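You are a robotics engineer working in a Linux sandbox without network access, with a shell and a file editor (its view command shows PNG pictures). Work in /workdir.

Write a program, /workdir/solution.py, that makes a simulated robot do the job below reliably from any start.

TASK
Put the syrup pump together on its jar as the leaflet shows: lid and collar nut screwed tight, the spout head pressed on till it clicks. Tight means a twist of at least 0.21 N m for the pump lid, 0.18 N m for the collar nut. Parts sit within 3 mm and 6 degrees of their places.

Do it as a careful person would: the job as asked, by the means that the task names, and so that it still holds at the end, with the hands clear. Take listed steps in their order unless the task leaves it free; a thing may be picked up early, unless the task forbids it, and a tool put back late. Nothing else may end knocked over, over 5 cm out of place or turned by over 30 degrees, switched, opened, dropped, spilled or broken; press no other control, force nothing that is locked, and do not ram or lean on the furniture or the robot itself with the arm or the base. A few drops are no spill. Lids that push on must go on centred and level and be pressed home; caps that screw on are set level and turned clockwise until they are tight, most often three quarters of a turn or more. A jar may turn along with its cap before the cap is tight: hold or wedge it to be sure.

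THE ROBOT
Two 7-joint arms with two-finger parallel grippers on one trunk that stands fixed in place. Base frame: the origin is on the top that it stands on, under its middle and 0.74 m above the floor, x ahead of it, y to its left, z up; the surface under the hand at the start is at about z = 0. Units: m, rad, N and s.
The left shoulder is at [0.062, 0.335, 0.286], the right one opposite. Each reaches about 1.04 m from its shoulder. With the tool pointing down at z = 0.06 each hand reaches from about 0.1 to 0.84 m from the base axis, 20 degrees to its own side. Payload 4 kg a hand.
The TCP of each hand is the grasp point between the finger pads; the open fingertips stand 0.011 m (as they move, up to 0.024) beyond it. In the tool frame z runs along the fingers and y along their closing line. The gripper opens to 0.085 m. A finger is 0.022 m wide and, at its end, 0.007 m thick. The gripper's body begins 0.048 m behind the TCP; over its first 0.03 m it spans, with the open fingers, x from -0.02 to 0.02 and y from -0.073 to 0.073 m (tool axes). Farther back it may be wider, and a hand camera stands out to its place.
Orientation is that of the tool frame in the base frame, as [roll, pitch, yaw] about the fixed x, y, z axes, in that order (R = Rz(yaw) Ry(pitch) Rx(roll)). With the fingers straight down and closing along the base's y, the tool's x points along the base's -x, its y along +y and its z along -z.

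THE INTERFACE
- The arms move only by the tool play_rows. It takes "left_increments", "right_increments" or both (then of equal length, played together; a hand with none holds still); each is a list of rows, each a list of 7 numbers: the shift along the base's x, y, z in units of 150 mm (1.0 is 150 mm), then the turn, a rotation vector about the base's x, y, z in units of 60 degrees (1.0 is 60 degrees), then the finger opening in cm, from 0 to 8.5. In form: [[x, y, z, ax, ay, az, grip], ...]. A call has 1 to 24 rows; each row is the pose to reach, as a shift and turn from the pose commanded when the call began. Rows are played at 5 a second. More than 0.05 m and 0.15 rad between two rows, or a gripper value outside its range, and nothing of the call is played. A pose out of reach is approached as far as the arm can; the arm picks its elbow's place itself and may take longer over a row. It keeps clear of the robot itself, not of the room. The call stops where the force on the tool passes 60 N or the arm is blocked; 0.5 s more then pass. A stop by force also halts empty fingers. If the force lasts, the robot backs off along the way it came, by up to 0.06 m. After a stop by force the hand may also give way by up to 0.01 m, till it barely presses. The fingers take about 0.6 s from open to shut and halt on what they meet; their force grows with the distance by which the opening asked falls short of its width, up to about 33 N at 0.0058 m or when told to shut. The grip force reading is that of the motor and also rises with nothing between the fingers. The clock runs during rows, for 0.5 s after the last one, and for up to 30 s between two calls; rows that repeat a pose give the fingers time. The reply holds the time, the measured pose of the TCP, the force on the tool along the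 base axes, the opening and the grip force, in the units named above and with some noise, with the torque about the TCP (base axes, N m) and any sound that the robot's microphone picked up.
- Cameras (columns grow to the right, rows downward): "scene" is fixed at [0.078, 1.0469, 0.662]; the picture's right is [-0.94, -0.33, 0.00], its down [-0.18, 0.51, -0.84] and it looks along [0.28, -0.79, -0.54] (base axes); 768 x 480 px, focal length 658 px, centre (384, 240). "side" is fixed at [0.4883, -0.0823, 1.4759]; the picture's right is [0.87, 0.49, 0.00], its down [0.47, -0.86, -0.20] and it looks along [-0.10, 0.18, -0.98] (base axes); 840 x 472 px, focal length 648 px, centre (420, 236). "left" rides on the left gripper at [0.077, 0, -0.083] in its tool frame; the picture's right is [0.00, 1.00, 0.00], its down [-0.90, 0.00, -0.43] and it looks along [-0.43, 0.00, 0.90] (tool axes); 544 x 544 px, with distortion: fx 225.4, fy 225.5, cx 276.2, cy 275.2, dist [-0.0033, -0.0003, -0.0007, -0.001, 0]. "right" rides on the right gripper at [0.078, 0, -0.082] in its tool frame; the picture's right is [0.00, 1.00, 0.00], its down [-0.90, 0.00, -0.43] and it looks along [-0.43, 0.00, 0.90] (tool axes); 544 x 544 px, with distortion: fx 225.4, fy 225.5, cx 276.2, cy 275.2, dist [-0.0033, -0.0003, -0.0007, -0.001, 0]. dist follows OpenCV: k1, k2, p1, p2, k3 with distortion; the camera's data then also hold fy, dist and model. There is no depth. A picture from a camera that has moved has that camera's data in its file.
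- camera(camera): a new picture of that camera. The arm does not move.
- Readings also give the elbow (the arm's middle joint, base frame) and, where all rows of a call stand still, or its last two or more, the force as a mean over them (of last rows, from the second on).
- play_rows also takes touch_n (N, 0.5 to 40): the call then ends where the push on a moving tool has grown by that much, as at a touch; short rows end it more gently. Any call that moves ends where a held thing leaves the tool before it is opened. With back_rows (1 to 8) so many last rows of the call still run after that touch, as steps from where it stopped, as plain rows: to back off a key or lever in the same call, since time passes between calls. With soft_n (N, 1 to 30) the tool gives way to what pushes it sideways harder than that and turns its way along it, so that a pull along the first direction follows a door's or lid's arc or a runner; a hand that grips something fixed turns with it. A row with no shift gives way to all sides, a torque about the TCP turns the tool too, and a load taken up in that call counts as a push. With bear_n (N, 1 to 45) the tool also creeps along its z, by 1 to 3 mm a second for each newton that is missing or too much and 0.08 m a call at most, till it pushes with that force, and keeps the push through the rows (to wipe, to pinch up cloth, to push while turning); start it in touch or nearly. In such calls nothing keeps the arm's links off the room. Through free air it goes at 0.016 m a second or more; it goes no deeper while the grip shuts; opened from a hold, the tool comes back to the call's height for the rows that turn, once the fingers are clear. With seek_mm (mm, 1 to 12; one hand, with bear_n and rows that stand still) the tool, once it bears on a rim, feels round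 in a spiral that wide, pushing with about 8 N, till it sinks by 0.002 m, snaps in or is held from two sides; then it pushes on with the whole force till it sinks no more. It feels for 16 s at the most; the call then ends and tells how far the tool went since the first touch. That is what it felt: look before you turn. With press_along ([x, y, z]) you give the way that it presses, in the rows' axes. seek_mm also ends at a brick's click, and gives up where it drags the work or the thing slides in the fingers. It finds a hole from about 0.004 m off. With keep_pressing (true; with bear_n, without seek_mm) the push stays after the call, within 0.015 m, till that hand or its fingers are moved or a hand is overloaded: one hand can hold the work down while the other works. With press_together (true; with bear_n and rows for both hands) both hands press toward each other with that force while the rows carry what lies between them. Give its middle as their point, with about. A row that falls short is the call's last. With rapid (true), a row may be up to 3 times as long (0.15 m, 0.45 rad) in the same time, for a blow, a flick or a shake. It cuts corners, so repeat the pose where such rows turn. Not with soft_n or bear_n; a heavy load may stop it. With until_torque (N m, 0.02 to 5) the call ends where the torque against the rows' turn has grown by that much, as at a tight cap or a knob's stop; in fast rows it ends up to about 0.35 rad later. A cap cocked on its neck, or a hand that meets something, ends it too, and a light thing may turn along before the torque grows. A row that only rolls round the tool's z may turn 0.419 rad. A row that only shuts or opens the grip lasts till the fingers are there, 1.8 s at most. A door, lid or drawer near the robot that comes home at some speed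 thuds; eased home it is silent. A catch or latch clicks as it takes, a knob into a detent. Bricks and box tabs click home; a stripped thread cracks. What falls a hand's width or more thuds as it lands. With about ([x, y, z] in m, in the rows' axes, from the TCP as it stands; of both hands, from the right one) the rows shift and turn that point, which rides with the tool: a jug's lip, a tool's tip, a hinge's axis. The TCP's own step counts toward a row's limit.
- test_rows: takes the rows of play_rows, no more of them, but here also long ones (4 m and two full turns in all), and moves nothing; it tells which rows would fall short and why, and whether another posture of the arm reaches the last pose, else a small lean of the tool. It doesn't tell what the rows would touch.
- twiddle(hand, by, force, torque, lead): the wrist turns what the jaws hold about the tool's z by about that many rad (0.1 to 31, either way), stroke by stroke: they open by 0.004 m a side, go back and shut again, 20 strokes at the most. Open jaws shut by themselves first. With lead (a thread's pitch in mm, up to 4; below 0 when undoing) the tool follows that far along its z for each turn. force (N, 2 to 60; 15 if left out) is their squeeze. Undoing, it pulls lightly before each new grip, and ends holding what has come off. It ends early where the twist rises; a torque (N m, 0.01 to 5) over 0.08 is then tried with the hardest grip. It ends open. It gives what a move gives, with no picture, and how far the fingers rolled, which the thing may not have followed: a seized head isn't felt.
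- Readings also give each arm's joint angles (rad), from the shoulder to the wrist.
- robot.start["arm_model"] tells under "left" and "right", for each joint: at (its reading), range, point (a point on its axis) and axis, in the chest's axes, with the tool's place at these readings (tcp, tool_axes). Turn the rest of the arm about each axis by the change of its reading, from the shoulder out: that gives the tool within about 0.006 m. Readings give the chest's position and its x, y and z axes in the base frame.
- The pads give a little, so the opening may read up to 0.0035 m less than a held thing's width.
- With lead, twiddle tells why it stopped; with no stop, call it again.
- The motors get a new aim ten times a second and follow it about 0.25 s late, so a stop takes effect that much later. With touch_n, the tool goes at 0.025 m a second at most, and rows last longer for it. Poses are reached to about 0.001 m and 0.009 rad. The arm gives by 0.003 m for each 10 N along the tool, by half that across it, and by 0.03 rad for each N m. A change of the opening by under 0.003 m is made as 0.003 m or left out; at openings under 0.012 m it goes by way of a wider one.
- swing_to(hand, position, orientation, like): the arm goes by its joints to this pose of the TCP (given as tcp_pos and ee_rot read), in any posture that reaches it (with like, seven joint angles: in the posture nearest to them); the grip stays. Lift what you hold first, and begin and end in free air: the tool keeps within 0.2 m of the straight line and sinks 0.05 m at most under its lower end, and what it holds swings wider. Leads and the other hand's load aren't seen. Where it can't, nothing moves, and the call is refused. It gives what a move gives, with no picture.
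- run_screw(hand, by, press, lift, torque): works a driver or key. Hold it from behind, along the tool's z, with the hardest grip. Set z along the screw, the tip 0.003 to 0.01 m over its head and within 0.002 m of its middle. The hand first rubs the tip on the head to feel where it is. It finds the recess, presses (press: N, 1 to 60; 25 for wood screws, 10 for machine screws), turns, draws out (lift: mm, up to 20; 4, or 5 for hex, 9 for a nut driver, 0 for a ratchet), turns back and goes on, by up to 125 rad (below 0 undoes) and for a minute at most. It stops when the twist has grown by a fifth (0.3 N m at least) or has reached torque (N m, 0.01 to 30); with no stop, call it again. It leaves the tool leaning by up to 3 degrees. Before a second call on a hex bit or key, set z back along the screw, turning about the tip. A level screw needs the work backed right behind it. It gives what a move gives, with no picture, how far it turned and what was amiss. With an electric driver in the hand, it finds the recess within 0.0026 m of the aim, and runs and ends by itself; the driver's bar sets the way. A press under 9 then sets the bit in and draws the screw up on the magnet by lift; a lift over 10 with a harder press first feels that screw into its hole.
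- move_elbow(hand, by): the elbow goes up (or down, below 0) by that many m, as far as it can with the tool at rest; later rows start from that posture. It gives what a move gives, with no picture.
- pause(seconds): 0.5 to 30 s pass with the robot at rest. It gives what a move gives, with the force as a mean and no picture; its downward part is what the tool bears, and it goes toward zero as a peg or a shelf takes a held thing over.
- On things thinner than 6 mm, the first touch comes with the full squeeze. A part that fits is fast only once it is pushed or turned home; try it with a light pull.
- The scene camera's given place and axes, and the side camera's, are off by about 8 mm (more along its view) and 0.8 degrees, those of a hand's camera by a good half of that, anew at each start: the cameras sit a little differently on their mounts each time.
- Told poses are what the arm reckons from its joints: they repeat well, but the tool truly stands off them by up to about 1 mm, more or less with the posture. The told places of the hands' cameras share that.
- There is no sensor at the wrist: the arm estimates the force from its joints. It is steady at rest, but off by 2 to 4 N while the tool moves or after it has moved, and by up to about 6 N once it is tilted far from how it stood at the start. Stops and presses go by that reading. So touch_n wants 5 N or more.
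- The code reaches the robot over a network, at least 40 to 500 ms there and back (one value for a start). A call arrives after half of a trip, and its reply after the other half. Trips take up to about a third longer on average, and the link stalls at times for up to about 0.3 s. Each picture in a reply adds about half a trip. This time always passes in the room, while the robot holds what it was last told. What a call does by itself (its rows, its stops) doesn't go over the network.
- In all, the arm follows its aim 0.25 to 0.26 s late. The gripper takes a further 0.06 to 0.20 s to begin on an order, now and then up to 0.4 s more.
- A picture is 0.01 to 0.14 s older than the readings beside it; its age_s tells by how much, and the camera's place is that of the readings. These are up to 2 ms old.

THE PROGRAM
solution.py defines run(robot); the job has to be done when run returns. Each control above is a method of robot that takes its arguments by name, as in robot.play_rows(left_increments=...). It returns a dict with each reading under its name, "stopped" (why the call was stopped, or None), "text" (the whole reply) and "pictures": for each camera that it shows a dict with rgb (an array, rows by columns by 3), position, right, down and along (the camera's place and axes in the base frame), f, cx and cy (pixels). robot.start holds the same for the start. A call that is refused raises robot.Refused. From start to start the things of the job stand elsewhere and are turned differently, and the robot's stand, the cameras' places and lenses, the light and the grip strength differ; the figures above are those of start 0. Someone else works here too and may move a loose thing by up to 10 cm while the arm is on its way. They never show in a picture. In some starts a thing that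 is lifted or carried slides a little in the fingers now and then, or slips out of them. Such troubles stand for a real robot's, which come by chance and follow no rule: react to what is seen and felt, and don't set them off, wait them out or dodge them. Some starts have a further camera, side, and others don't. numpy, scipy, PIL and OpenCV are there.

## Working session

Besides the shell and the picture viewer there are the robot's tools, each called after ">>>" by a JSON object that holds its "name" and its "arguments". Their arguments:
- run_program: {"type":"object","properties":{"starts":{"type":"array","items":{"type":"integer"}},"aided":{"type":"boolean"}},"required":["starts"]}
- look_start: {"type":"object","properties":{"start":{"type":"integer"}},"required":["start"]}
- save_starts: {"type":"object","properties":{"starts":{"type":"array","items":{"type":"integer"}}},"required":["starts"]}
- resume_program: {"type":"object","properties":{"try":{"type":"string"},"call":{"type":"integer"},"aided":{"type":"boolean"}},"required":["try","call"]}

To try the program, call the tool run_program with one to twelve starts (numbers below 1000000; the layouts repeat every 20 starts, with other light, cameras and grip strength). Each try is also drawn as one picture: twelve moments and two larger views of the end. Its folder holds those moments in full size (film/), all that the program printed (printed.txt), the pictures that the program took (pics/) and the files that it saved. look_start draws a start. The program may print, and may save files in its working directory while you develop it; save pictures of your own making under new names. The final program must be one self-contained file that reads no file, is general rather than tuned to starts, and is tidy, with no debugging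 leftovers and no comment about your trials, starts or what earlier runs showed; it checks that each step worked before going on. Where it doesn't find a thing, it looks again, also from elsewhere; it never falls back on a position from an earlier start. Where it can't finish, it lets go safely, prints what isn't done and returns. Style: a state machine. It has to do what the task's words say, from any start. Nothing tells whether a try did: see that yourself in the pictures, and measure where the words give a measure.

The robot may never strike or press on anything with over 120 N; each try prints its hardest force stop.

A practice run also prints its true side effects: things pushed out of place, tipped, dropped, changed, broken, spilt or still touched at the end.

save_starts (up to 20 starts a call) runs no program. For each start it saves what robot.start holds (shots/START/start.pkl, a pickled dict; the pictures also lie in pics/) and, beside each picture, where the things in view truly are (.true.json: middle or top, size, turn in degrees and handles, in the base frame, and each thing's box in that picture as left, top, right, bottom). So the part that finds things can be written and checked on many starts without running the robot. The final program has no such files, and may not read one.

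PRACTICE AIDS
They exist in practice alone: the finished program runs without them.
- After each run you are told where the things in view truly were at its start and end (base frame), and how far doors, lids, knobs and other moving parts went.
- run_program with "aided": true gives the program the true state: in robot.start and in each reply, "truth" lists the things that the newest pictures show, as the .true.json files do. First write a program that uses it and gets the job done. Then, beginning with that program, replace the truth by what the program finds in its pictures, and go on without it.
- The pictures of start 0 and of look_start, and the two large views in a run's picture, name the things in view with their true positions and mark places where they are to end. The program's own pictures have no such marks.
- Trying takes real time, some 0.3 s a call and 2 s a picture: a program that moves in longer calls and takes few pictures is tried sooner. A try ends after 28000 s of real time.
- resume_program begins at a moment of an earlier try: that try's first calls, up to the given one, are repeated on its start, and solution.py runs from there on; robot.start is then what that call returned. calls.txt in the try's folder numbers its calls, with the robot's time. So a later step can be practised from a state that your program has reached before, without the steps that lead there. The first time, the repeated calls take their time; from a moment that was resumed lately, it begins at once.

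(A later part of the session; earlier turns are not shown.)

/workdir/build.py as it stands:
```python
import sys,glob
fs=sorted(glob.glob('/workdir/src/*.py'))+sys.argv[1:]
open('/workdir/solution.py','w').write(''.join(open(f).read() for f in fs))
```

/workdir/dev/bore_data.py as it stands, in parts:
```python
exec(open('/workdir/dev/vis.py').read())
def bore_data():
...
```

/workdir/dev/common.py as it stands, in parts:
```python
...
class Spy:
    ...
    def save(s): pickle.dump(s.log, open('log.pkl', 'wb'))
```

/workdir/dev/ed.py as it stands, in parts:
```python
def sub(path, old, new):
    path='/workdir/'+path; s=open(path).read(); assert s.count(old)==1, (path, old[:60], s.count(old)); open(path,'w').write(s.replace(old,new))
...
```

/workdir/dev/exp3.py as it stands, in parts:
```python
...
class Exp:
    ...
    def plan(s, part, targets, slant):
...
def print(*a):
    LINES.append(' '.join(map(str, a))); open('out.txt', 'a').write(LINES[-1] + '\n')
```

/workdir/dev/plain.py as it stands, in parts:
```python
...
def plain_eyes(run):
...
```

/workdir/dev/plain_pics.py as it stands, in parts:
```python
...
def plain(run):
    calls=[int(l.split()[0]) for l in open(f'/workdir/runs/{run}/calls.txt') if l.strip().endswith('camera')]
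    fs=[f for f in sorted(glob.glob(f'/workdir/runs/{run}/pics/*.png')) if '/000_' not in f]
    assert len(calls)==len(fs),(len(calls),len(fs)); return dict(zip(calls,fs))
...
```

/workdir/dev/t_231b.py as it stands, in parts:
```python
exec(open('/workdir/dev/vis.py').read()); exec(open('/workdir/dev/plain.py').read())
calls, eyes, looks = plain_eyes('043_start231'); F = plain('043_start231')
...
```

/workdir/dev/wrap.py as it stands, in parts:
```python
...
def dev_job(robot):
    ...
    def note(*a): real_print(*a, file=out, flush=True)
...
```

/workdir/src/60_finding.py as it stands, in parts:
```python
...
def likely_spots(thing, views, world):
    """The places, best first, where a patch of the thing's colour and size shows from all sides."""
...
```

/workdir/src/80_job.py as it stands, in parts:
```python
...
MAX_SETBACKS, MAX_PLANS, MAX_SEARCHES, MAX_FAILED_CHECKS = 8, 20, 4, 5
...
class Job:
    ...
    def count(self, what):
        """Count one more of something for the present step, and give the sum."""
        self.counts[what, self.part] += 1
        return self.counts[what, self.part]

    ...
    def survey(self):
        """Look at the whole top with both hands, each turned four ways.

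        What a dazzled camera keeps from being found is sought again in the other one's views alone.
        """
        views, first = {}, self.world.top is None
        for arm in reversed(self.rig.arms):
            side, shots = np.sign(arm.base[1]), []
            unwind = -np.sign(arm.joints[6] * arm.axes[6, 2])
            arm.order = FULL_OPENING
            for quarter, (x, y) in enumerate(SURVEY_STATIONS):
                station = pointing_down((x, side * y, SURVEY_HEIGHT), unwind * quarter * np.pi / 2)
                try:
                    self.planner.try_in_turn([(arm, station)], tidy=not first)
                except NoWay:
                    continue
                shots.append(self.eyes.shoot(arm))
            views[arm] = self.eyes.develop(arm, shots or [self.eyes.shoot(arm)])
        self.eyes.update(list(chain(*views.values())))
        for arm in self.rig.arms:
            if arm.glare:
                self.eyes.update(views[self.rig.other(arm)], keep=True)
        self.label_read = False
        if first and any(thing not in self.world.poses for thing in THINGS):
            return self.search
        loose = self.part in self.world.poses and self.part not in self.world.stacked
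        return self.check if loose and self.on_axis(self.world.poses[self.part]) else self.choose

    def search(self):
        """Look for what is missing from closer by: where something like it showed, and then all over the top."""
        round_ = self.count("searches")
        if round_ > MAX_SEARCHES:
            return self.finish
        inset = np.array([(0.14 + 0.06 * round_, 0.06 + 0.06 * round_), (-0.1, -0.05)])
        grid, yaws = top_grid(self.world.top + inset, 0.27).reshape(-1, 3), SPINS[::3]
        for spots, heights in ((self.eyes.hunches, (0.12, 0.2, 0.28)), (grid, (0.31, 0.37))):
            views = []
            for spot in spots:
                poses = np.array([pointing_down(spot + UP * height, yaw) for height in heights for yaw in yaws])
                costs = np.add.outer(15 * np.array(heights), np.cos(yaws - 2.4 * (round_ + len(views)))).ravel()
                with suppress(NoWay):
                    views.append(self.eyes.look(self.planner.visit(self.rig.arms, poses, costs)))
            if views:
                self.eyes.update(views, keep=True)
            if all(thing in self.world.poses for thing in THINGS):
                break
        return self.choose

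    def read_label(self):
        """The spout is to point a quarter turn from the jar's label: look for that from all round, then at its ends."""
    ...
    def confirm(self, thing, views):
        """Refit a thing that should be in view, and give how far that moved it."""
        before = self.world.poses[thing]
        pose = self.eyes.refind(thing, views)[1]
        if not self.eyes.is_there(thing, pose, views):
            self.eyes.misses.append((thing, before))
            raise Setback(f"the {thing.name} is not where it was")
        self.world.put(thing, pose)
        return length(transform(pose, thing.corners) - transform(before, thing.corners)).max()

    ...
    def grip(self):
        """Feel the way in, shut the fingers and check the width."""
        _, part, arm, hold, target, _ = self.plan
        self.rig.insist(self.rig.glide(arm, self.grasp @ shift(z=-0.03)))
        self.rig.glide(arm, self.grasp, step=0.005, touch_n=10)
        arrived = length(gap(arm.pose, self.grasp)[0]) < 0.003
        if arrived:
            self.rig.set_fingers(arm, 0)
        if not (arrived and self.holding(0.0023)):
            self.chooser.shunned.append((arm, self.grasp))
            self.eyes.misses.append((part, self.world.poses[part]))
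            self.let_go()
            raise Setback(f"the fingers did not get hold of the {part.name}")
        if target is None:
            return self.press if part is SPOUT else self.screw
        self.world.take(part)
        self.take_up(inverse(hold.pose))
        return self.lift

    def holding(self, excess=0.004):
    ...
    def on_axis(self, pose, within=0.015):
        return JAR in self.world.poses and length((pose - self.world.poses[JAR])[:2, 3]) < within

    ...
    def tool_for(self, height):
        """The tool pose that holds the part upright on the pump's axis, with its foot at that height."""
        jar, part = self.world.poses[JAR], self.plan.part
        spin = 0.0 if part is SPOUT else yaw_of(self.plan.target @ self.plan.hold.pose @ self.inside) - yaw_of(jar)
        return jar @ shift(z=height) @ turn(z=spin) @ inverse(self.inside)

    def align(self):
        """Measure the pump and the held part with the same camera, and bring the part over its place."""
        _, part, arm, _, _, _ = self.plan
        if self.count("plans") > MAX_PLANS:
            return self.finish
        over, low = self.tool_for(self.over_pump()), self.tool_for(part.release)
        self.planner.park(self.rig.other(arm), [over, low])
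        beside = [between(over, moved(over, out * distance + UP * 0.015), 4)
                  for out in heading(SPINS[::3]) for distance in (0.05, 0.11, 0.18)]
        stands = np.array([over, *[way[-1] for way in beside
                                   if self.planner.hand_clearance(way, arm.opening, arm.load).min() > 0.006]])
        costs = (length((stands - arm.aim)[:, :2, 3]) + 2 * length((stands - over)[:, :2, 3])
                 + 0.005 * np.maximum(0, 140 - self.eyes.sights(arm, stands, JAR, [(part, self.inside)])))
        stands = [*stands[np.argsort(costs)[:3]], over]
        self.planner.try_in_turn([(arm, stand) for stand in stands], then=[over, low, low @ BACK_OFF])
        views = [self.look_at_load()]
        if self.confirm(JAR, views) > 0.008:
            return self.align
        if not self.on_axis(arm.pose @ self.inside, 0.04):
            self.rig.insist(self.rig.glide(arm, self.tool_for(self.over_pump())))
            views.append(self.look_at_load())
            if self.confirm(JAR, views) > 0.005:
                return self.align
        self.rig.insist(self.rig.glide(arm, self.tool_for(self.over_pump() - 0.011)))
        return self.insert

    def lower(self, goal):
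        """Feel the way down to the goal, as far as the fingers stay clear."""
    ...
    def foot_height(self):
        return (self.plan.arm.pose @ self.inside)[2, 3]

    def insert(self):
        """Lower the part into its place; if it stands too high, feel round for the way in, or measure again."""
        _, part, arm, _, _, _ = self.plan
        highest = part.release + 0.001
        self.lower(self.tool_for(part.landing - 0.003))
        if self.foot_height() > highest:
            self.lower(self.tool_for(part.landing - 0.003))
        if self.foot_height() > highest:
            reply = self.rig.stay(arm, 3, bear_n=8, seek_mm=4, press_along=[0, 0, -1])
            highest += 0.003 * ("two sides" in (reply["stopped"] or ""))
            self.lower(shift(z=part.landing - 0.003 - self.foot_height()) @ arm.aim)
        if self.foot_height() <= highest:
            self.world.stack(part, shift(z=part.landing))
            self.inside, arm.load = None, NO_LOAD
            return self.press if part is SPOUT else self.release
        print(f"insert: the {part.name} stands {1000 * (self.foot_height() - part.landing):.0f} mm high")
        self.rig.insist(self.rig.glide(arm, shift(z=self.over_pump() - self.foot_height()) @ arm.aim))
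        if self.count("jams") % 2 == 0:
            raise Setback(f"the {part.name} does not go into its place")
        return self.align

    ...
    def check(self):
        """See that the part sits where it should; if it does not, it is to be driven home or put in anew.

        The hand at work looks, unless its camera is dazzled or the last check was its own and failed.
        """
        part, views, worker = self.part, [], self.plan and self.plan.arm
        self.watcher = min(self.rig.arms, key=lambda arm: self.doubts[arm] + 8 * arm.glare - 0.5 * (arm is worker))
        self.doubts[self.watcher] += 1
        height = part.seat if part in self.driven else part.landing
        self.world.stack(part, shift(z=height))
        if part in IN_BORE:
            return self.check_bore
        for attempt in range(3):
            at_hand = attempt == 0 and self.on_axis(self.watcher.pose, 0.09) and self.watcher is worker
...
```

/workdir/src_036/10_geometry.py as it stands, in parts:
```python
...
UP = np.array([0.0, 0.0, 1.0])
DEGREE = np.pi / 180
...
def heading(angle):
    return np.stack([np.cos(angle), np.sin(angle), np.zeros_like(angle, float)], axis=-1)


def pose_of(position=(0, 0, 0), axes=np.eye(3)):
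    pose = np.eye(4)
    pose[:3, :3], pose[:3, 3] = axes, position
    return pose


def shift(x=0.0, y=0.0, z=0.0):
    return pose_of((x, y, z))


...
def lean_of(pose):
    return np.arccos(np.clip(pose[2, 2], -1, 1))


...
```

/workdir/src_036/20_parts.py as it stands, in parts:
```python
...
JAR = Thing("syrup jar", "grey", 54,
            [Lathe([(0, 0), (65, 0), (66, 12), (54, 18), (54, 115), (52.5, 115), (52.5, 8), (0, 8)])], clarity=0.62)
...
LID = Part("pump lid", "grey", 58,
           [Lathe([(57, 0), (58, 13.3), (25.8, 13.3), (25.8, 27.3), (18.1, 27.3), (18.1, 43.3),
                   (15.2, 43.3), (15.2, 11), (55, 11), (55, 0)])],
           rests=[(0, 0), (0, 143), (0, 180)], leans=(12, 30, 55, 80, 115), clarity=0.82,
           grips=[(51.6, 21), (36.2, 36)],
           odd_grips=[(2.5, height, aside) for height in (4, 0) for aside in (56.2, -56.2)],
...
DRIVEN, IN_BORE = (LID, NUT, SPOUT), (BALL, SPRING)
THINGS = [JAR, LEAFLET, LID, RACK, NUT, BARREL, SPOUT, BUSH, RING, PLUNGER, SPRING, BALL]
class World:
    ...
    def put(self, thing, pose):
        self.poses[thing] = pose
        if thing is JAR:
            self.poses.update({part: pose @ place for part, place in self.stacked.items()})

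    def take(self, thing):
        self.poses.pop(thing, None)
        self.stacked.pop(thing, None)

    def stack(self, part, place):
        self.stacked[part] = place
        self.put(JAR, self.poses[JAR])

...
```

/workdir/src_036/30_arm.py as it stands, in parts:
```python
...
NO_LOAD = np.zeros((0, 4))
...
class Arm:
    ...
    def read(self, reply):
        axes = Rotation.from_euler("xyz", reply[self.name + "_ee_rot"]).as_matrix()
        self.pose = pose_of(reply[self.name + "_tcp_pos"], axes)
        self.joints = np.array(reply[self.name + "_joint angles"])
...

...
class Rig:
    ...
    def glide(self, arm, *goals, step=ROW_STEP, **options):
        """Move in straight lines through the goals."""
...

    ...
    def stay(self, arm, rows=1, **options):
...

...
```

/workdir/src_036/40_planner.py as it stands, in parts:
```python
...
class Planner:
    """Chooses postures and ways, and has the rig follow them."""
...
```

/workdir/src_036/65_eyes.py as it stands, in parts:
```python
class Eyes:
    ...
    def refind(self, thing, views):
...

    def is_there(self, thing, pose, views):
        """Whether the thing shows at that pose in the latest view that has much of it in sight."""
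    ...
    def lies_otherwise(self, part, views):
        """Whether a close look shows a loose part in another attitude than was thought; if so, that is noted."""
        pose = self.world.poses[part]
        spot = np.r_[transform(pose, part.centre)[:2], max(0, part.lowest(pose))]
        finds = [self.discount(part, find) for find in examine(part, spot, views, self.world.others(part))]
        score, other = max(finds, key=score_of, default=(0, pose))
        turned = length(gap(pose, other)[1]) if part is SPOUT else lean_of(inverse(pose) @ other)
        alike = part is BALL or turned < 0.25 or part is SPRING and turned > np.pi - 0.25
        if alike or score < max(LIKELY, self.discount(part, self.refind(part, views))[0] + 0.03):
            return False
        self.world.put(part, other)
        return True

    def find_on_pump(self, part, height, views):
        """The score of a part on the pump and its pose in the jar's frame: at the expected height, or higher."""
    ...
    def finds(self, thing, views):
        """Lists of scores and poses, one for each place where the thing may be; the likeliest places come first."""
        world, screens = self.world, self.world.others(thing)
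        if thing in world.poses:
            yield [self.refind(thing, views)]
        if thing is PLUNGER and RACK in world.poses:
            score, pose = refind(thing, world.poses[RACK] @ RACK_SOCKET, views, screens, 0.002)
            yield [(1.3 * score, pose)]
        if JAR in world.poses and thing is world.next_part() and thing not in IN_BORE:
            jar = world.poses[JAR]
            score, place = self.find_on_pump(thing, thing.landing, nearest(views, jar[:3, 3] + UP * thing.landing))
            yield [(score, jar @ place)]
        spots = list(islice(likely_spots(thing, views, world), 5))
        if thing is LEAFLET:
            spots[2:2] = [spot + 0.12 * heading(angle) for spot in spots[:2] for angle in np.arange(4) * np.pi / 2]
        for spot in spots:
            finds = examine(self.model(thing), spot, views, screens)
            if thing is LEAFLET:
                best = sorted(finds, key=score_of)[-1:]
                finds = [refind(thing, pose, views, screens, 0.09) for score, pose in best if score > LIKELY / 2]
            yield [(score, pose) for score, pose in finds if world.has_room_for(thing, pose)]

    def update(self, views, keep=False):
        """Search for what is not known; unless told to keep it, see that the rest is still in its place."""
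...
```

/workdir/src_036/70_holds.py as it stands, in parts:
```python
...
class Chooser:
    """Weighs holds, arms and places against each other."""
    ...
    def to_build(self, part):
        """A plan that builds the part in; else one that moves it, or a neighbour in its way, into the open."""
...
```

```bash
cd /workdir && for r in 031_start174 040_start362 027_start153 023_start143 020_start131; do echo "== $r"; awk '/ insert pump lid/{p=1} p{print} / choose pump lid/{if(p)exit}' runs/$r/out.txt | cut -c1-330 | head -12; done; cat dev/resume.py dev/presets.py dev/drop.py | cut -c1-200 | head -90
```

```text
== 031_start174
#42 t=88 insert pump lid
   #43 play_rows: stopped in row 4 (left hand): the force on the tool changed by as much as was asked; the commanded pose now lies on the row's line, as far along as the tool got
      lower #43 t=89.8 p=[0.1756, 0.0782, 0.1485] yaw=-0.52 q7=-0.826 F=[-1.9, -0.8, -2.0] T=[-0.01, -0.33, -0.06] w=0.0513 g=43.7 foot 113.5 err [ 2.1 -0.4  2. ] 0.1deg
   #44 play_rows: stopped in row 2 (left hand): the force on the tool changed by as much as was asked; the commanded pose now lies on the row's line, as far along as the tool got
      lower #44 t=90.9 p=[0.1756, 0.0782, 0.1485] yaw=-0.52 q7=-0.824 F=[-1.7, -1.0, -1.6] T=[0.01, -0.29, -0.13] w=0.0513 g=43.3 foot 113.5 err [ 2.1 -0.4  2. ] 0.1deg
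   #45 play_rows: the left tool went since the first touch: [0.0001, -0.0001, -0.0001] | stopped in row 3 (left hand): it sank and bears again, or is held from two sides; the commanded pose is now the measured one
   #46 play_rows: stopped in row 2 (left hand): the force on the tool changed by as much as was asked; the commanded pose now lies on the row's line, as far along as the tool got
      lower #46 t=98.5 p=[0.1756, 0.0781, 0.1484] yaw=-0.52 q7=-0.817 F=[0.5, 0.1, -3.5] T=[-0.06, -0.01, -0.15] w=0.0513 g=43.6 foot 113.4 err [ 2.1 -0.4  1.9] 0.2deg
#46 t=98 release pump lid
#49 t=102 check pump lid
      refind syrup jar 0.81 err [-0.5  0.3 -0.3] 0.0deg
      on pump pump lid 0.99 off [ 0.9 -0.4  1. ] lean 1.1 yaw 0.1 err [0.1 0.  0.7] 1.1deg
== 040_start362
#43 t=92 insert pump lid
   #44 play_rows: stopped in row 4 (right hand): the force on the tool changed by as much as was asked; the commanded pose now lies on the row's line, as far along as the tool got
      lower #44 t=93.5 p=[0.4816, 0.0085, 0.1496] yaw=1.045 q7=0.061 F=[0.4, -1.1, -1.0] T=[-0.01, -0.19, 0.17] w=0.0512 g=39.7 foot 113.4 err [ 0.2 -1.1 -0.1] 1.1deg
   #45 play_rows: stopped in row 2 (right hand): the force on the tool changed by as much as was asked; the commanded pose now lies on the row's line, as far along as the tool got
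      lower #45 t=94.8 p=[0.4822, 0.0084, 0.1496] yaw=1.039 q7=0.061 F=[0.7, -1.9, -1.3] T=[0.22, -0.12, 0.17] w=0.0512 g=39.6 foot 113.4 err [-0.4 -1.3 -0.1] 2.4deg
   #46 play_rows: the right tool went since the first touch: [-0.0001, -0.0001, -0.0003]
      lower #47 t=113.0 p=[0.4827, 0.0054, 0.1471] yaw=1.023 q7=0.058 F=[-1.9, -5.8, 10.5] T=[0.19, -0.09, -0.08] w=0.0509 g=38.5 foot 110.9 err [ 0.4 -0.9 -0.6] 0.3deg
#47 t=113 release pump lid
#50 t=117 check pump lid
      refind syrup jar 1.14 err [-0.1  0.5 -0.7] 0.0deg
      on pump pump lid 1.11 off [-0.1  0.  -0.2] lean 0.3 yaw -0.0 err [-0.1  0.5 -0.9] 0.3deg
#52 t=118 passed pump lid
== 027_start153
#72 t=163 insert pump lid
   #73 play_rows: stopped in row 4 (left hand): the force on the tool changed by as much as was asked; the commanded pose now lies on the row's line, as far along as the tool got
      lower #73 t=165.0 p=[0.5271, 0.0288, 0.15] yaw=-1.051 q7=0.358 F=[0.9, 1.4, -1.8] T=[-0.04, -0.09, -0.07] w=0.0517 g=43.4 foot 113.5 err [-0.4  0.   0. ] 1.2deg
   #74 play_rows: stopped in row 2 (left hand): the force on the tool changed by as much as was asked; the commanded pose now lies on the row's line, as far along as the tool got
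      lower #74 t=166.5 p=[0.5276, 0.0284, 0.1496] yaw=-1.046 q7=0.354 F=[0.7, 1.6, -1.5] T=[0.08, -0.14, -0.09] w=0.0517 g=43.5 foot 113.1 err [ 0.1  0.6 -0.4] 2.0deg
   #75 play_rows: the left tool went since the first touch: [0.0, 0.0004, -0.0004]
   #76 play_rows: stopped in row 1 (left hand): the force on the tool changed by as much as was asked; the commanded pose now lies on the row's line, as far along as the tool got
      lower #76 t=185.2 p=[0.528, 0.0305, 0.1472] yaw=-1.075 q7=0.407 F=[2.8, -1.0, 0.8] T=[-0.06, 0.0, -0.06] w=0.0508 g=41.6 foot 110.8 err [ 0.3  0.3 -0.7] 1.0deg
#76 t=185 release pump lid
#79 t=190 check pump lid
      refind syrup jar 1.25 err [-0.6  0.5 -0.7] 0.0deg
      on pump pump lid 1.27 off [-0.2 -0.  -0.4] lean 0.3 yaw -0.0 err [-0.7  0.5 -1.1] 0.3deg
== 023_start143
#93 t=311 insert pump lid
   #94 play_rows: hardest press of base, trunk or arm so far: 56 N | stopped in row 4 (left hand): the force on the tool changed by as much as was asked; the commanded pose now lies on the row's line, as far along as the tool got
      lower #94 t=312.3 p=[0.4846, -0.1113, 0.149] yaw=-2.354 q7=1.061 F=[0.6, -0.4, -1.1] T=[0.23, 0.27, 0.2] w=0.0521 g=42.7 foot 113.1 err [ 0.7  0.5 -0.4] 3.1deg
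   #95 play_rows: hardest press of base, trunk or arm so far: 56 N
      lower #95 t=313.3 p=[0.4847, -0.1116, 0.1489] yaw=-2.353 q7=1.059 F=[-0.6, 1.4, 5.6] T=[0.19, 0.41, 0.23] w=0.0521 g=42.9 foot 113.0 err [0.9 0.2 0.5] 3.1deg
   #96 play_rows: the left tool went since the first touch: [-0.0006, -0.0038, -0.0016] | hardest press of base, trunk or arm so far: 56 N | stopped in row 3 (left hand): it sank and bears again, or is held from two sides; the commanded pose is now the measured one
   #97 play_rows: hardest press of base, trunk or arm so far: 56 N
      lower #97 t=327.0 p=[0.4843, -0.1156, 0.1473] yaw=-2.414 q7=1.101 F=[4.0, -4.4, 1.0] T=[0.38, 0.69, 0.02] w=0.0515 g=41.4 foot 111.4 err [-2.  -1.7 -0.1] 0.8deg
#97 t=327 release pump lid
   #98 play_rows: hardest press of base, trunk or arm so far: 56 N
   #99 play_rows: hardest press of base, trunk or arm so far: 56 N
   #100 play_rows: hardest press of base, trunk or arm so far: 56 N
== 020_start131
#41 t=79 insert pump lid
   #42 play_rows: stopped in row 4 (left hand): the force on the tool changed by as much as was asked; the commanded pose now lies on the row's line, as far along as the tool got
      lower #42 t=80.4 p=[0.3446, 0.0753, 0.1504] yaw=-0.522 q7=-0.552 F=[-0.6, 0.4, -1.2] T=[0.01, -0.16, 0.17] w=0.0512 g=41.6 foot 114.5 err [-1.1  0.4 -0. ] 1.0deg
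   #43 play_rows: stopped in row 2 (left hand): the force on the tool changed by as much as was asked; the commanded pose now lies on the row's line, as far along as the tool got
      lower #43 t=81.6 p=[0.3449, 0.0753, 0.1501] yaw=-0.522 q7=-0.55 F=[0.3, -0.2, -1.5] T=[0.13, -0.04, 0.07] w=0.0512 g=42.4 foot 114.2 err [-0.8  0.4 -0.3] 1.2deg
   #44 play_rows: the left tool went since the first touch: [-0.0001, 0.0001, -0.0002]
   #45 play_rows: stopped in row 1 (left hand): the force on the tool changed by as much as was asked; the commanded pose now lies on the row's line, as far along as the tool got
      lower #45 t=100.1 p=[0.3432, 0.0741, 0.1466] yaw=-0.553 q7=-0.525 F=[2.2, -0.4, -2.9] T=[-0.13, -0.13, 0.24] w=0.0512 g=41.8 foot 110.7 err [-0.1  0.4 -0.8] 0.5deg
#45 t=100 release pump lid
#48 t=104 check pump lid
      refind syrup jar 1.04 err [ 0.8  1.8 -0.3] 0.0deg
      on pump pump lid 0.94 off [ 0.3 -0.2  0.4] lean 0.5 yaw 0.0 err [0.9 1.6 0.1] 0.5deg


# ---- practice: go on from a moment of an earlier try
class Shim:
    def __init__(s, robot):
        s.robot, s.Refused = robot, robot.Refused
        s.start = dict(robot.start); s.start.setdefault('arm_model', ARM_MODEL)
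        row = [[0, 0, 0, 0, 0, 0, 8.5]] * 3
        s.start.update(robot.play_rows(left_increments=row, right_increments=row))
        s.start['pictures'] = {n: robot.camera(camera=n)['pictures'][n] for n in ('left', 'right')}
    def __getattr__(s, name): return getattr(s.robot, name)
def run(robot):
    done, stop = PRESETS[min(PRESETS, key=lambda t: abs(t - robot.start['clock']))]
    job = dev_job(Shim(robot))
    for part in STEPS[:done]:
        job.done.append(part); job.driven.add(part); job.world.stacked[part] = shift(z=part.seat)
    if stop > 9: job.driven.add(SPOUT); job.world.stacked[SPOUT] = shift(z=SPOUT.seat)
    choose = job.choose
    def limited(): return job.finish if len(job.done) >= stop else choose()
    limited.__name__ = 'choose'; job.choose = limited
    try: job.run()
    except Exception: print(traceback.format_exc()[-1500:])
    finally: job.spy.save()
PRESETS = {338: (3, 4), 1109: (8, 10)}


# ---- practice: let parts go on the way, to try the recovery
_plain_dev_job = dev_job
def dev_job(robot):
    job = _plain_dev_job(robot); rig = job.rig; play = rig.play
    rng = np.random.default_rng(int(robot.start['pictures']['left']['rgb'].sum()))
    weights = np.array([3, 2, 0.7, 2, 2, 3, 3, 1.5, 3]); todo = set(rng.choice(9, DROPS, replace=False, p=weights / weights.sum()))
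    def dropping(arm, path, **options):
        if job.spy.tag.startswith('align') and len(arm.load) and len(path) > 4 and not options and STEPS.index(job.plan.part) in todo:
            todo.discard(STEPS.index(job.plan.part)); k = int(rng.integers(1, min(len(path), 20) - 1))
            offset, rotation = gap(arm.aim, np.asarray(path[:k + 2]))
            grips = [0] * k + [min(8.5, 100 * arm.opening + 1.2)] * 2
            rig.call('play_rows', **{arm.name + '_increments': np.column_stack([offset / 0.15, rotation / (60 * DEGREE), grips]).tolist()})
            arm.aim, arm.aim_readings = arm.pose, 0
            reply = play(arm, [arm.aim] * 2)[1]
            note(f'      PRACTICE DROP {job.plan.part.name} row {k}/{len(path)} at {arm.pose[:3, 3] * 1000}')
            return False, dict(reply, stopped='practice drop')
        return play(arm, path, **options)
    rig.play = dropping
    return job
DROPS = 2
MAX_SETBACKS = 5
```

```bash
cd /workdir && export OMP_NUM_THREADS=1 && python3 - <<'E'
exec(open('dev/ed.py').read())
sub('src/80_job.py','''        if not self.eyes.is_there(thing, pose, views):
            self.eyes.misses.append((thing, before))
''','''        if not self.eyes.is_there(thing, pose, views):
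            if thing is not JAR:
                self.eyes.misses.append((thing, before))
''')
sub('src/80_job.py','''        """Lower the part into its place; if it stands too high, feel round for the way in, or measure again."""
        _, part, arm, _, _, _ = self.plan
        highest = part.release + 0.001
        self.lower(self.tool_for(part.landing - 0.003))
        if self.foot_height() > highest:
            self.lower(self.tool_for(part.landing - 0.003))
        if self.foot_height() > highest:
''','''        """Lower the part into its place; if it stands too high, feel round for the way in, or measure again.

        The lid has less leeway: caught on the rim at one side, it tips in the fingers and seems nearly down.
        """
        _, part, arm, _, _, _ = self.plan
        highest = part.release + 0.001
        self.lower(self.tool_for(part.landing - 0.003))
        if self.foot_height() > highest:
            self.lower(self.tool_for(part.landing - 0.003))
        if self.foot_height() > (part.release if part is LID else highest):
''')
sub('src/80_job.py','''            self.confirm(JAR, views)
            score, place = self.eyes.find_on_pump(part, height, views)
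''','''            try:
                self.confirm(JAR, views)
            except Setback:
                if part not in self.driven:
                    del self.world.stacked[part]
                raise
            score, place = self.eyes.find_on_pump(part, height, views)
''')
sub('src/80_job.py','''        """Look for what is missing from closer by: where something like it showed, and then all over the top."""
''','''        """Look for what is missing from closer by: where something like it showed, all over the top, in the barrel."""
''')
sub('src/80_job.py','''            if all(thing in self.world.poses for thing in THINGS):
                break
        return self.choose
''','''            if all(thing in self.world.poses for thing in THINGS):
                break
        hidden = self.part in IN_BORE and self.part not in self.world.poses and JAR in self.world.poses
        return self.check if hidden else self.choose
''')
sub('src/65_eyes.py','''        spots = list(islice(likely_spots(thing, views, world), 5))
''','''        spots = list(islice(likely_spots(thing, views, world), 5))
        if thing is LID and JAR in world.poses:
            spots.append(world.poses[JAR][:3, 3] + UP * (LID.seat - 0.002))
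''')
E
cat > dev/t_322.py <<'E'
exec(open('/workdir/dev/vis.py').read()); exec(open('/workdir/dev/plain.py').read())
calls, eyes, looks = plain_eyes('048_start322'); W = eyes.world
V = looks(calls[:8]); eyes.update(V)
def show():
    for t in (JAR, LID): print('  =>', t.name, (W.poses[t][:3, 3] * 1000, round(lean_of(W.poses[t]) / DEGREE, 1), W.poses[t][:3, 2]) if t in W.poses else 'MISSING')
show(); J = W.poses[JAR]; before = dict(W.poses)
for lo, hi in ((49, 76), (95, 120)):
  for screen in (0, 1):
    V = looks([c for c in calls if lo <= c <= hi]); print(len(V), 'views; screen', screen)
    W.poses = dict(before); W.take(LID); eyes.misses = []
    if screen: W.put(LID, J @ shift(z=LID.landing))
    for t in (JAR, LID):
        print(t.name, [[(round(float(s), 2), (p[:3, 3] * 1000).round(1).tolist(), round(float(lean_of(p) / DEGREE), 1)) for s, p in sorted(finds, key=score_of)[::-1][:1] if s > 0.4] for finds in eyes.finds(t, V)])
    eyes.update(V); show()
    ch = Chooser(Planner(eyes.rig, W)); plan = ch.to_build(LID) if LID in W.poses else None
    print('   plan', plan and (plan.arm.name, round(plan.hold.width, 4), plan.final))
for c, w in ((89, 0.06), (92, 0.06)):
    V = looks([c], w); pose = W.poses[LID]
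    print('close look', c, eyes.lies_otherwise(LID, V), [(round(float(s), 2), p[:3, 3] * 1000, round(float(lean_of(p) / DEGREE), 1)) for s, p in [eyes.refind(LID, V)]], eyes.is_there(LID, eyes.refind(LID, V)[1], V))
E
python3 dev/t_322.py
```

```text
  => syrup jar (array([484.98,   9.46,  -0.19]), np.float64(0.0), array([-0., -0.,  1.]))
  => pump lid (array([ 725.58, -112.75,   -0.08]), np.float64(0.0), array([-0., -0.,  1.]))
8 views; screen 0
syrup jar [[(0.77, [485.0, 9.3, -0.0], 0.0)], [(0.77, [485.0, 9.3, -0.0], 0.0)], [], [(0.49, [597.5, -305.5, -0.0], 0.0)], [], []]
pump lid [[], [(0.48, [601.1, -306.3, 0.0], 0.0)], [(0.41, [-95.8, -65.4, 44.4], 43.9)], [], [], [], [(0.92, [492.7, 13.5, 111.9], 8.3)]]
  => syrup jar (array([485.02,   9.31,  -0.02]), np.float64(0.0), array([0., 0., 1.]))
  => pump lid (array([492.75,  13.54, 111.92]), np.float64(8.3), array([0.12, 0.07, 0.99]))
   plan ('left', 0.0516, True)
8 views; screen 1
syrup jar [[(0.85, [484.8, 9.4, -0.0], 0.0)], [], [(0.49, [597.5, -305.5, -0.0], 0.0)], [], [], []]
pump lid [[(0.72, [492.0, 13.2, 110.7], 0.0)], [], [(0.48, [601.1, -306.3, 0.0], 0.0)], [(0.41, [-95.8, -65.4, 44.4], 43.9)], [], [], [], [(0.92, [492.7, 13.5, 111.9], 8.3)]]
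  => syrup jar (array([484.84,   9.36,  -0.03]), np.float64(0.0), array([-0.,  0.,  1.]))
  => pump lid (array([492.74,  13.54, 111.92]), np.float64(8.3), array([0.12, 0.07, 0.99]))
   plan ('left', 0.0516, True)
8 views; screen 0
syrup jar [[(0.77, [485.0, 9.3, -0.0], 0.0)], [(0.77, [485.0, 9.3, -0.0], 0.0)], [], [], [(0.48, [595.6, -305.7, -0.0], 0.0)], []]
pump lid [[], [(0.48, [602.7, -306.3, 0.0], 0.0)], [(0.42, [-95.7, -89.8, 44.2], 43.9)], [], [], [(0.44, [-99.8, 221.7, 43.1], 46.0)], [(0.92, [493.2, 13.6, 111.6], 8.2)]]
  => syrup jar (array([484.99,   9.33,  -0.03]), np.float64(0.0), array([0., 0., 1.]))
  => pump lid (array([493.14,  13.64, 111.67]), np.float64(8.2), array([0.12, 0.07, 0.99]))
   plan ('left', 0.0516, True)
8 views; screen 1
syrup jar [[(0.86, [484.9, 9.3, -0.0], 0.0)], [], [], [(0.48, [595.6, -305.7, -0.0], 0.0)], [], []]
pump lid [[(0.71, [492.1, 13.3, 110.8], 0.0)], [], [(0.48, [602.7, -306.3, 0.0], 0.0)], [(0.42, [-95.7, -89.8, 44.2], 43.9)], [], [], [(0.44, [-99.8, 221.7, 43.1], 46.0)], [(0.92, [493.2, 13.6, 111.6], 8.2)]]
  => syrup jar (array([484.87,   9.34,  -0.05]), np.float64(0.0), array([-0.,  0.,  1.]))
  => pump lid (array([493.15,  13.64, 111.67]), np.float64(8.2), array([0.12, 0.07, 0.99]))
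   plan ('left', 0.0516, True)
close look 89 False [(1.13, array([492.88,  15.23, 111.53]), 8.6)] True
close look 92 False [(1.0, array([492.61,  14.95, 111.75]), 8.5)] True
```

```bash
cd /workdir && export OMP_NUM_THREADS=1 && python3 - <<'E'
exec(open('dev/ed.py').read())
sub('src/80_job.py','''        loose = self.part in self.world.poses and self.part not in self.world.stacked
        return self.check if loose and self.on_axis(self.world.poses[self.part]) else self.choose
''','''        pose = None if self.part in self.world.stacked else self.world.poses.get(self.part)
        return self.check if pose is not None and self.on_axis(pose) and lean_of(pose) < 0.1 else self.choose
''')
sub('src/80_job.py','''        self.world.take(part)
        return self.survey

    def passed(self):''','''        self.world.take(part)
        return self.survey if self.count("failed checks") <= MAX_FAILED_CHECKS else self.finish

    def passed(self):''')
sub('src/80_job.py','''        The hand at work looks, unless its camera is dazzled or the last check was its own and failed.
        """''','''        The hand at work looks, unless its camera is dazzled or the last check was its own and failed.
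        If the pump does not look right as a whole, a part that was only set on it counts as loose again.
        """''')
E
grep -n "def lean_of" -A4 src/10_geometry.py; awk 'length>120{print FILENAME": "FNR}' src/*.py; cat dev/mock.py | head -150 | cut -c1-220; cat dev/t_carry.py | cut -c1-220
```

```text
74:def lean_of(pose):
75-    return np.arccos(np.clip(pose[2, 2], -1, 1))
76-
77-
78-def transform(pose, points):
"""Kinematic stand-in for the robot and its eyes (no physics) to test planning and the state machine offline."""
import pickle, json, glob
def layout(i):
    th = {}
    for f in sorted(glob.glob(f'/workdir/shots/{i}/pics/*.true.json')):
        for t in json.load(open(f))['things']: th[t['name']] = t
    if 'leaflet' not in th: th['leaflet'] = dict(name='leaflet', centre=[0.76, -0.335, 0.133], size=[0.42, 0.193, 0.265], yaw=180, tilt=0)
    return pickle.load(open(f'/workdir/shots/{i}/start.pkl', 'rb')), th
def layout_of_run(run):
    L = pickle.load(open(f'/workdir/runs/{run}/log.pkl', 'rb')); th = {}
    for e in L:
        if e['tag'] == '' or e['tag'].startswith('survey'): th.update({t['name']: t for t in e['reply'].get('truth', [])})
        else: break
    return L[0]['reply'], th
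class Mock:
    class Refused(Exception): pass
    def __init__(s, start, th):
        s.start = start; s.arms = {n: Arm(n, s.start) for n in ('left', 'right')}
        s.world = World(list(s.arms.values()))
        for n, t in th.items():
            if n not in PARTS: continue
            T = truth_pose(t)
            if n == 'pump barrel' and T[2, 2] < 0: T = T @ shift(z=0.139) @ turn(x=np.pi)
            if abs(T[2, 2]) > 0.999 and T[2, 3] < 0.003: T[2, 3] = 0
            s.world.poses[PARTS[n]] = T
        s.world.top = np.array([(-0.15, -0.55), (0.8, 0.6)])
        L = s.world.poses[LEAFLET]; back = L[:3, 1]
        if abs(back[0]) > abs(back[1]): s.world.top[1, 0] = max(0.72, transform(L, LEAFLET.corners)[:, 0].max() + 0.03)
        else: s.world.top = np.array([(-0.15, min(-0.45, transform(L, LEAFLET.corners)[:, 1].min() - 0.03)), (1.05, 0.45)])
        s.world.place_wall()
        s.q = {n: a.joints for n, a in s.arms.items()}; s.T = {n: a.pose for n, a in s.arms.items()}; s.w = {n: 0.085 for n in s.arms}
        s.clock = 0; s.swings = 0; s.elbows = 0; s.held = None; s.turned = Counter(); s.worst = (1, ''); s.worst_arm = (1, ''); s.tag = ''; s.calls = 0; s.carry = []; s.loaded_swings = 0
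    def reply(s, text='', stopped=None):
        s.calls += 1
        r = dict(stopped=stopped, text=text or 'clock: 0', clock=round(s.clock, 1), pictures={})
        for n in s.arms:
            r.update({n + '_tcp_pos': s.T[n][:3, 3].round(4).tolist(), n + '_ee_rot': Rotation.from_matrix(s.T[n][:3, :3]).as_euler('xyz').round(4).tolist(), n + '_joint angles': s.q[n].round(3).tolist(),
                      n + '_gripper_width': s.w[n], n + '_ft_force': [0, 0, 0], n + '_ft_torque': [0, 0, 0], n + '_grip_force': 0})
        return r
    def watch(s, n):
        a = s.arms[n]; o = [m for m in s.arms if m != n][0]; sp = hand_spheres(s.w[n]); skip = [s.held[1]] if s.held else []
        d = (s.world.distance(transform(s.T[n], sp[:, :3]), skip) - sp[:, 3]).min()
        s.worst = min(s.worst, (round(float(d), 4), s.tag))
        c, r = a.outline(s.q[n][None]); d = min((s.world.distance(c[0, 2:-7]) - r[2:-7]).min(), spaces_between(c[:, 2:], r[2:], *s.arms[o].outline(s.q[o][None])).min())
        s.worst_arm = min(s.worst_arm, (round(float(d), 4), s.tag))
    def fingers(s, n, w):
        W = s.world
        if w == 0 and not s.held:
            part = s.job.plan.part; s.held = (n, part, inverse(s.T[n]) @ W.poses[part]); s.w[n] = s.job.plan.hold.width - 0.002
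            if not (part in W.stacked and s.job.plan.target is None): W.stacked.pop(part, None)
        elif w > 0:
            if s.held and s.held[0] == n:
                part = s.held[1]; T = W.poses[part]; J = W.poses[JAR]
                if length(T[:2, 3] - J[:2, 3]) < 0.004:
                    z = part.seat if part is SPOUT else part.landing - (part.landing - part.seat) * min(1, s.turned[part] / (part.thread + 1e-9))
                    W.stack(part, shift(z=z) @ turn(z=yaw_of(T) - yaw_of(J)))
                else:
                    rests = part.rests
                    rest = rests[0] if part is LID and T[2, 2] > 0.3 else max(rests, key=lambda r: r[2, 2] * T[2, 2] + np.sqrt(abs((1 - r[2, 2] ** 2) * (1 - T[2, 2] ** 2))) if part is not SPOUT else r[2, :3] @ T[2, :3])
                    if abs(rest[2, 2] - T[2, 2]) > 0.02: W.poses[part] = part.resting(turn(z=yaw_of(T @ inverse(rest))) @ rest, transform(T, part.centre) * (1, 1, 0))
                s.held = None
            s.w[n] = w
    def play_rows(s, **kw):
        text = ''; stopped = None
        for n, a in s.arms.items():
            rows = kw.get(n + '_increments')
            if rows is None: continue
            T0 = s.T[n]; m = len(rows); assert 1 <= m <= 24
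            for r in np.array(rows):
                T = moved(T0, r[:3] * 0.15, r[3:6] * np.pi / 3); d, w = gap(s.T[n], T)
                roll = length(d) < 0.002 and length(np.cross(w, T[:3, 2])) < 0.01
                if length(d) > 0.05 or length(w) > (0.419 if roll else 0.15): raise s.Refused(f'row too long {length(d)} {length(w)}')
                q, ok = a.solve(s.q[n][None], T[None], 6)
                if a.slack(q)[0] < -0.2 or length(gap(a.forward(q)[0][0], T)[0]) > 0.002 or (q[0] < a.low).any() or (q[0] > a.high).any(): text = 'out of reach'; break
                if s.held and s.held[0] == n:
                    part = s.held[1]; P = T @ s.held[2]
                    if 'until_torque' in kw:
                        s.turned[part] += -w[2]
                        if s.turned[part] > part.thread: s.turned[part] += w[2]; stopped = 'the torque grew by the amount asked'; break
                    elif 'touch_n' in kw:
                        on = length(P[:2, 3] - s.world.poses[JAR][:2, 3]) < 0.004
                        low = P[2, 3] - part.landing if on else transform(P, part.corners)[:, 2].min()
                        if low < -0.0005:
                            T = shift(z=-low) @ T; stopped = 'touch'; P = T @ s.held[2]
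                    if part not in s.world.stacked: s.world.poses[part] = P
                if s.held and s.held[0] == n and s.tag.startswith(('align', 'set_down')): s.carry.append(transform(T @ s.held[2], s.held[1].corners)[:, 2].min())
                s.q[n], s.T[n] = q[0], T; s.fingers(n, r[6] / 100); s.watch(n)
                if stopped: break
            if kw.get('bear_n', 0) > 30: text = 'heard: snap'
        s.clock += 0.2 * m + 0.8
        return s.reply(text, stopped)
    def swing_to(s, hand, position, orientation, like):
        s.clock += 3 + 3 * np.abs(s.q[hand] - like).max(); s.q[hand] = np.array(like); s.swings += 1; s.loaded_swings += bool(s.held)
        s.T[hand] = pose_of(position, Rotation.from_euler('xyz', orientation).as_matrix()); return s.reply()
    def move_elbow(s, hand, by):
        q, g = s.arms[hand].postures(s.T[hand][None]); s.q[hand] = min(q[g], key=lambda v: np.abs(v - s.q[hand])[4:].max()); s.clock += 3; s.elbows += 1; return s.reply()
    def camera(s, camera): r = s.reply(); r['pictures'] = {camera: s.start['pictures'][camera]}; return r
    def pause(s, **kw): return s.reply()
class Dummy: pass
def mock_job(start, th, verbose=False):
    m = Mock(start, th); job = Job(m); m.job = job; E = job.eyes; W = job.world
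    E.mounts = dict(E.told)
    def look(arm):
        job.rig.picture(arm); v = Dummy(); v.free = None; v.block = lambda *a: None; v.tool = arm.pose; v.eye = transform(arm.pose, E.told[arm][:3, 3]); return v
    E.look = look; E.shoot = look; E.develop = lambda arm, shots: shots
    E.refind = lambda thing, views, *a, **k: (1.0, m.world.poses[thing].copy())
    def update(views, keep=False):
        W.top = m.world.top
        for t, T in m.world.poses.items():
            if t not in W.stacked and not (m.held and m.held[1] is t): W.put(t, T.copy())
        W.place_wall()
    E.update = update; E.is_there = lambda *a: True; E.lies_otherwise = lambda *a: False
    E.find_on_pump = lambda part, height, views: (1.0, inverse(W.poses[JAR]) @ m.world.poses[part]) if part in m.world.stacked else (0, np.eye(4))
    G = globals(); G['fit_held'] = lambda part, view, inside: m.held[2]
    G['label_bearing'] = lambda views: yaw_of(m.world.poses[JAR]) - np.pi / 2 if len(views) > 1 else None
    G['bore_contrast'] = lambda view, jar: 0 if SPRING in m.world.stacked else 1.5 * (BALL in m.world.stacked)
    m.trace = []
    def wrapped(name, f):
        def g():
            m.tag = f'{name} {job.part.name}'; t0 = time.process_time()
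            try: return f()
            finally:
                p = job.plan; m.trace.append((name, time.process_time() - t0))
                if verbose: print(f'{m.clock:6.0f} cpu {time.process_time() - t0:4.1f} {m.tag:28}', f'{p.arm.name} {p.part.name} cost {p.cost:.2f} tilt {180 - lean_of(p.hold.pose) / DEGREE:.0f} to lean {-1 if p.target is
        g.__name__ = name; return g
    for name in Job.STATES: setattr(job, name, wrapped(name, getattr(job, name)))
    return m, job
Job.STATES = 'survey search read_label choose approach grip lift set_down align insert press release screw check check_bore recover finish'.split()
exec(open('/workdir/dev/vis.py').read()); exec(open('/workdir/dev/mock.py').read())
for a in sys.argv[1:]:
    m,job=mock_job(*(layout(int(a)) if a.isdigit() else layout_of_run(a))); t0=time.time()
    P=job.planner; travel=P.travel; out=[]
    def tr(arm,goal,*a_,**k):
        n=len(m.carry); sw=m.loaded_swings; loaded=len(arm.load); q0=arm.joints.copy(); T0=arm.aim
        why=''
        if loaded:
            then=(a_[0] if a_ else k.get('then',()))
            onward = [pose for start, end in zip([goal, *then], then) for pose in between(start, end, 3)]
            po,go=arm.postures(np.array([goal,*then][-1:]),SWIVELS); bear=1+P.strain(arm,po[go]).min(initial=np.inf)
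            for paths,_ in P.low_ways(arm,goal):
                track,good=P.follow(arm,arm.joints[None],np.array([[*paths[0],*onward]]))
                why+=f' [{"ok" if good[0] else "no"} s{P.strain(arm,track[:,-1])[0]:.1f} c{P.arm_clearance(arm,track[0]).min():.3f}]'
            why=f'bear {bear:.1f} q {q0.round(1)}'+why
        travel(arm,goal,*a_,**k)
        if loaded:
            c=np.array(m.carry[n:] or [0]); out.append((m.tag,job.plan.part.name,len(c),c.max(),c.mean(),m.loaded_swings-sw,length(gap(T0,goal)[0]),length(gap(T0,goal)[1]),q0[6],arm.joints[6],why))
    P.travel=tr
    job.run()
    c=np.array(m.carry)
    print(a,f'clock {m.clock:.0f} cpu {time.time()-t0:.0f} rows {len(c)} mean {c.mean():.3f} sum {c.sum():.1f} over .26: {(c>.26).sum()} lsw {m.loaded_swings}',m.worst,m.worst_arm,flush=True)
    for o in out:
        if o[3]>0.28 or o[5] or o[2]>26 or o[0].startswith('set') and o[3]>0.12: print('     %s (%s) rows %d max %.2f mean %.2f swing %d dist %.2f rot %.2f q7 %.1f -> %.1f'%o[:-1],o[-1]*int(o[3]>0.27 or o[5]),flush=True)
```

```bash
cd /workdir && cat dev/wrap.py | cut -c1-200 | head -90; cat > dev/lid_try.py <<'E'


def run(robot):
    job = dev_job(robot); state = dict(n=0)
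    rng = np.random.default_rng(int(robot.start['pictures']['left']['rgb'].sum()))
    insert, choose, lower = job.insert, job.choose, job.lower
    def off_centre():
        state['n'] += 1
        if state['n'] > 1 or job.plan.part is not LID: return insert()
        d = rng.uniform(0.004, 0.022); away = pose_of(heading(rng.uniform(0, 6.28)) * d); arm = job.plan.arm
        job.rig.glide(arm, away @ arm.aim); lower(away @ job.tool_for(0.108))
        note(f'      PRACTICE OFFSET {away[:2, 3] * 1000} foot {job.foot_height() * 1000:.1f}')
        job.world.stack(LID, shift(z=LID.landing)); job.inside, arm.load = None, NO_LOAD
        return job.release
    def seeking(goal):
        lower(goal)
        if state['n'] == 2 and job.spy.tag.startswith('insert') and not state.get('sought'):
            state['sought'] = True
            job.rig.stay(job.plan.arm, 3, bear_n=8, seek_mm=4, press_along=[0, 0, -1]); note('      PRACTICE SEEK')
            lower(shift(z=LID.landing - 0.003 - job.foot_height()) @ job.plan.arm.aim)
    def limited(): return job.finish if job.done else choose()
    off_centre.__name__, limited.__name__ = 'insert', 'choose'
    job.insert, job.choose, job.lower = off_centre, limited, seeking
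    try: job.run()
    except Exception: print(traceback.format_exc()[-1500:])
    finally: job.spy.save()
E
python3 build.py dev/common.py dev/wrap.py dev/lid_try.py
```

```text
# ---- development wrapper
import builtins, traceback
np.set_printoptions(precision=1, suppress=True, linewidth=200)
STATES = 'survey search read_label choose approach grip lift set_down align insert press release screw check check_bore passed recover finish'.split()
MAX_SETBACKS = 5
def dev_job(robot):
    out = open('out.txt', 'w'); G = globals(); real_print = builtins.print
    def note(*a): real_print(*a, file=out, flush=True)
    def both(*a):
        note(*a)
        if not str(a[0]).startswith('   #'): real_print(*a)
    G['print'] = both; G['note'] = note
    spy = Spy(robot); job = Job(spy); job.spy = spy
    def truth(name):
        for t in spy.log[-1]['reply'].get('truth', []):
            if t['name'] == name: return truth_pose(t)
    def err(thing, T):
        U = truth(thing.name)
        if U is None or T is None: return 'no truth'
        a = np.arccos(np.clip(abs(T[:3, 2] @ U[:3, 2]) if thing is BARREL else T[:3, 2] @ U[:3, 2], -1, 1)) if thing.round or thing is SPRING else length(gap(T, U)[1])
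        c = UP * 0.0695 if thing is BARREL else thing.centre
        return f'err {(transform(T, c) - transform(U, c)) * 1000} {a / DEGREE * (thing is not BALL):.1f}deg'
    job.err = err; job.truth = truth
    E = job.eyes
    def patch(obj, name, after):
        f = obj[name] if isinstance(obj, dict) else getattr(obj, name)
        def g(*a, **k):
            r = f(*a, **k); after(r, *a, **k); return r
        obj.__setitem__(name, g) if isinstance(obj, dict) else setattr(obj, name, g)
    patch(E, 'refind', lambda r, th, *a, **k: spy.tag.startswith(('survey', 'search')) or note(f'      refind {th.name} {r[0]:.2f} {err(th, r[1])}'))
    patch(E, 'find_on_pump', lambda r, p, h, v: note(f'      on pump {p.name} {r[0]:.2f} off {(r[1][:3, 3] - UP * h) * 1000} lean {lean_of(r[1]) / DEGREE:.1f} yaw {yaw_of(r[1]) / DEGREE:.1f} {err(p, j
    patch(G, 'fit_held', lambda r, p, v, i: note(f'      held {p.name} change {(transform(r, p.centre) - transform(i, p.centre)) * 1000} {length(gap(r, i)[1]) / DEGREE:.1f}deg {err(p, v.tool @ r)}'))
    patch(E, 'is_there', lambda r, th, *a: r or note(f'      NOT THERE {th.name}'))
    patch(E, 'lies_otherwise', lambda r, p, v: r and note(f'      LIES OTHERWISE {p.name} {err(p, job.world.poses[p])}'))
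    patch(G, 'bore_contrast', lambda r, *a: note(f'      bore {r:.2f}'))
    def after_label(r, v):
        U = truth(JAR.name); note(f'      label {r if r is None else round(r / DEGREE + 90)} true {U is not None and round(yaw_of(U) / DEGREE)}')
    patch(G, 'label_bearing', after_label)
    def after_update(r, *a, **k):
        T = {}
        for e in spy.log[-60:]:
            if e['tag'] == spy.tag: T.update({t['name']: t for t in e['reply'].get('truth', [])})
        spy.log.append(dict(n=spy.n, call='note', tag=spy.tag, args={}, reply=dict(truth=list(T.values()))))
        note('      top', (job.world.top.ravel() * 100).round(), 'walls', job.world.walls)
        for th in THINGS: note('      ', th.name, job.world.poses[th][:3, 3] * 1000 if th in job.world.poses else 'MISSING', err(th, job.world.poses.get(th)))
    patch(E, 'update', after_update)
    def after_shoot(r, arm):
        spy.log[-1]['world'] = dict(poses={t.name: T for t, T in job.world.poses.items()}, stacked={t.name: T for t, T in job.world.stacked.items()}, inside=job.inside, top=job.world.top)
    patch(E, 'shoot', after_shoot)
    patch(job, 'twist', lambda r, *a: note(f'      twist {a[0]:.2f} -> {r} total {job.turned[job.plan.part]:.2f}', spy.st(job.plan.arm)))
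    patch(job, 'lower', lambda r, *a: note('      lower', spy.st(job.plan.arm), f'foot {1000 * job.foot_height():.1f}', err(job.plan.part, job.plan.arm.pose @ job.inside)))
    def wrapped(name, f):
        def g():
            if spy.last['clock'] > 1500: raise RuntimeError('dev time limit')
            spy.tag = f'{name} {job.part.name}'; t0 = time.process_time(); note(f'#{spy.n} t={spy.last["clock"]:.0f} {spy.tag}')
            r = f(); p = job.plan
            if name == 'choose' and p: note(f'      plan {p.arm.name} {p.part.name} cost {p.cost:.2f} tilt {180 - lean_of(p.hold.pose) / DEGREE:.0f} to lean {-1 if p.target is None else lean_of(p.targ
            if name in ('grip', 'press'): note('      ', spy.st(p.arm))
            return r
        g.__name__ = name; return g
    for name in STATES: setattr(job, name, wrapped(name, getattr(job, name)))
    return job
def run(robot):
    job = dev_job(robot)
    try: job.run()
    except Exception: print(traceback.format_exc()[-1500:])
    finally: job.spy.save()
```

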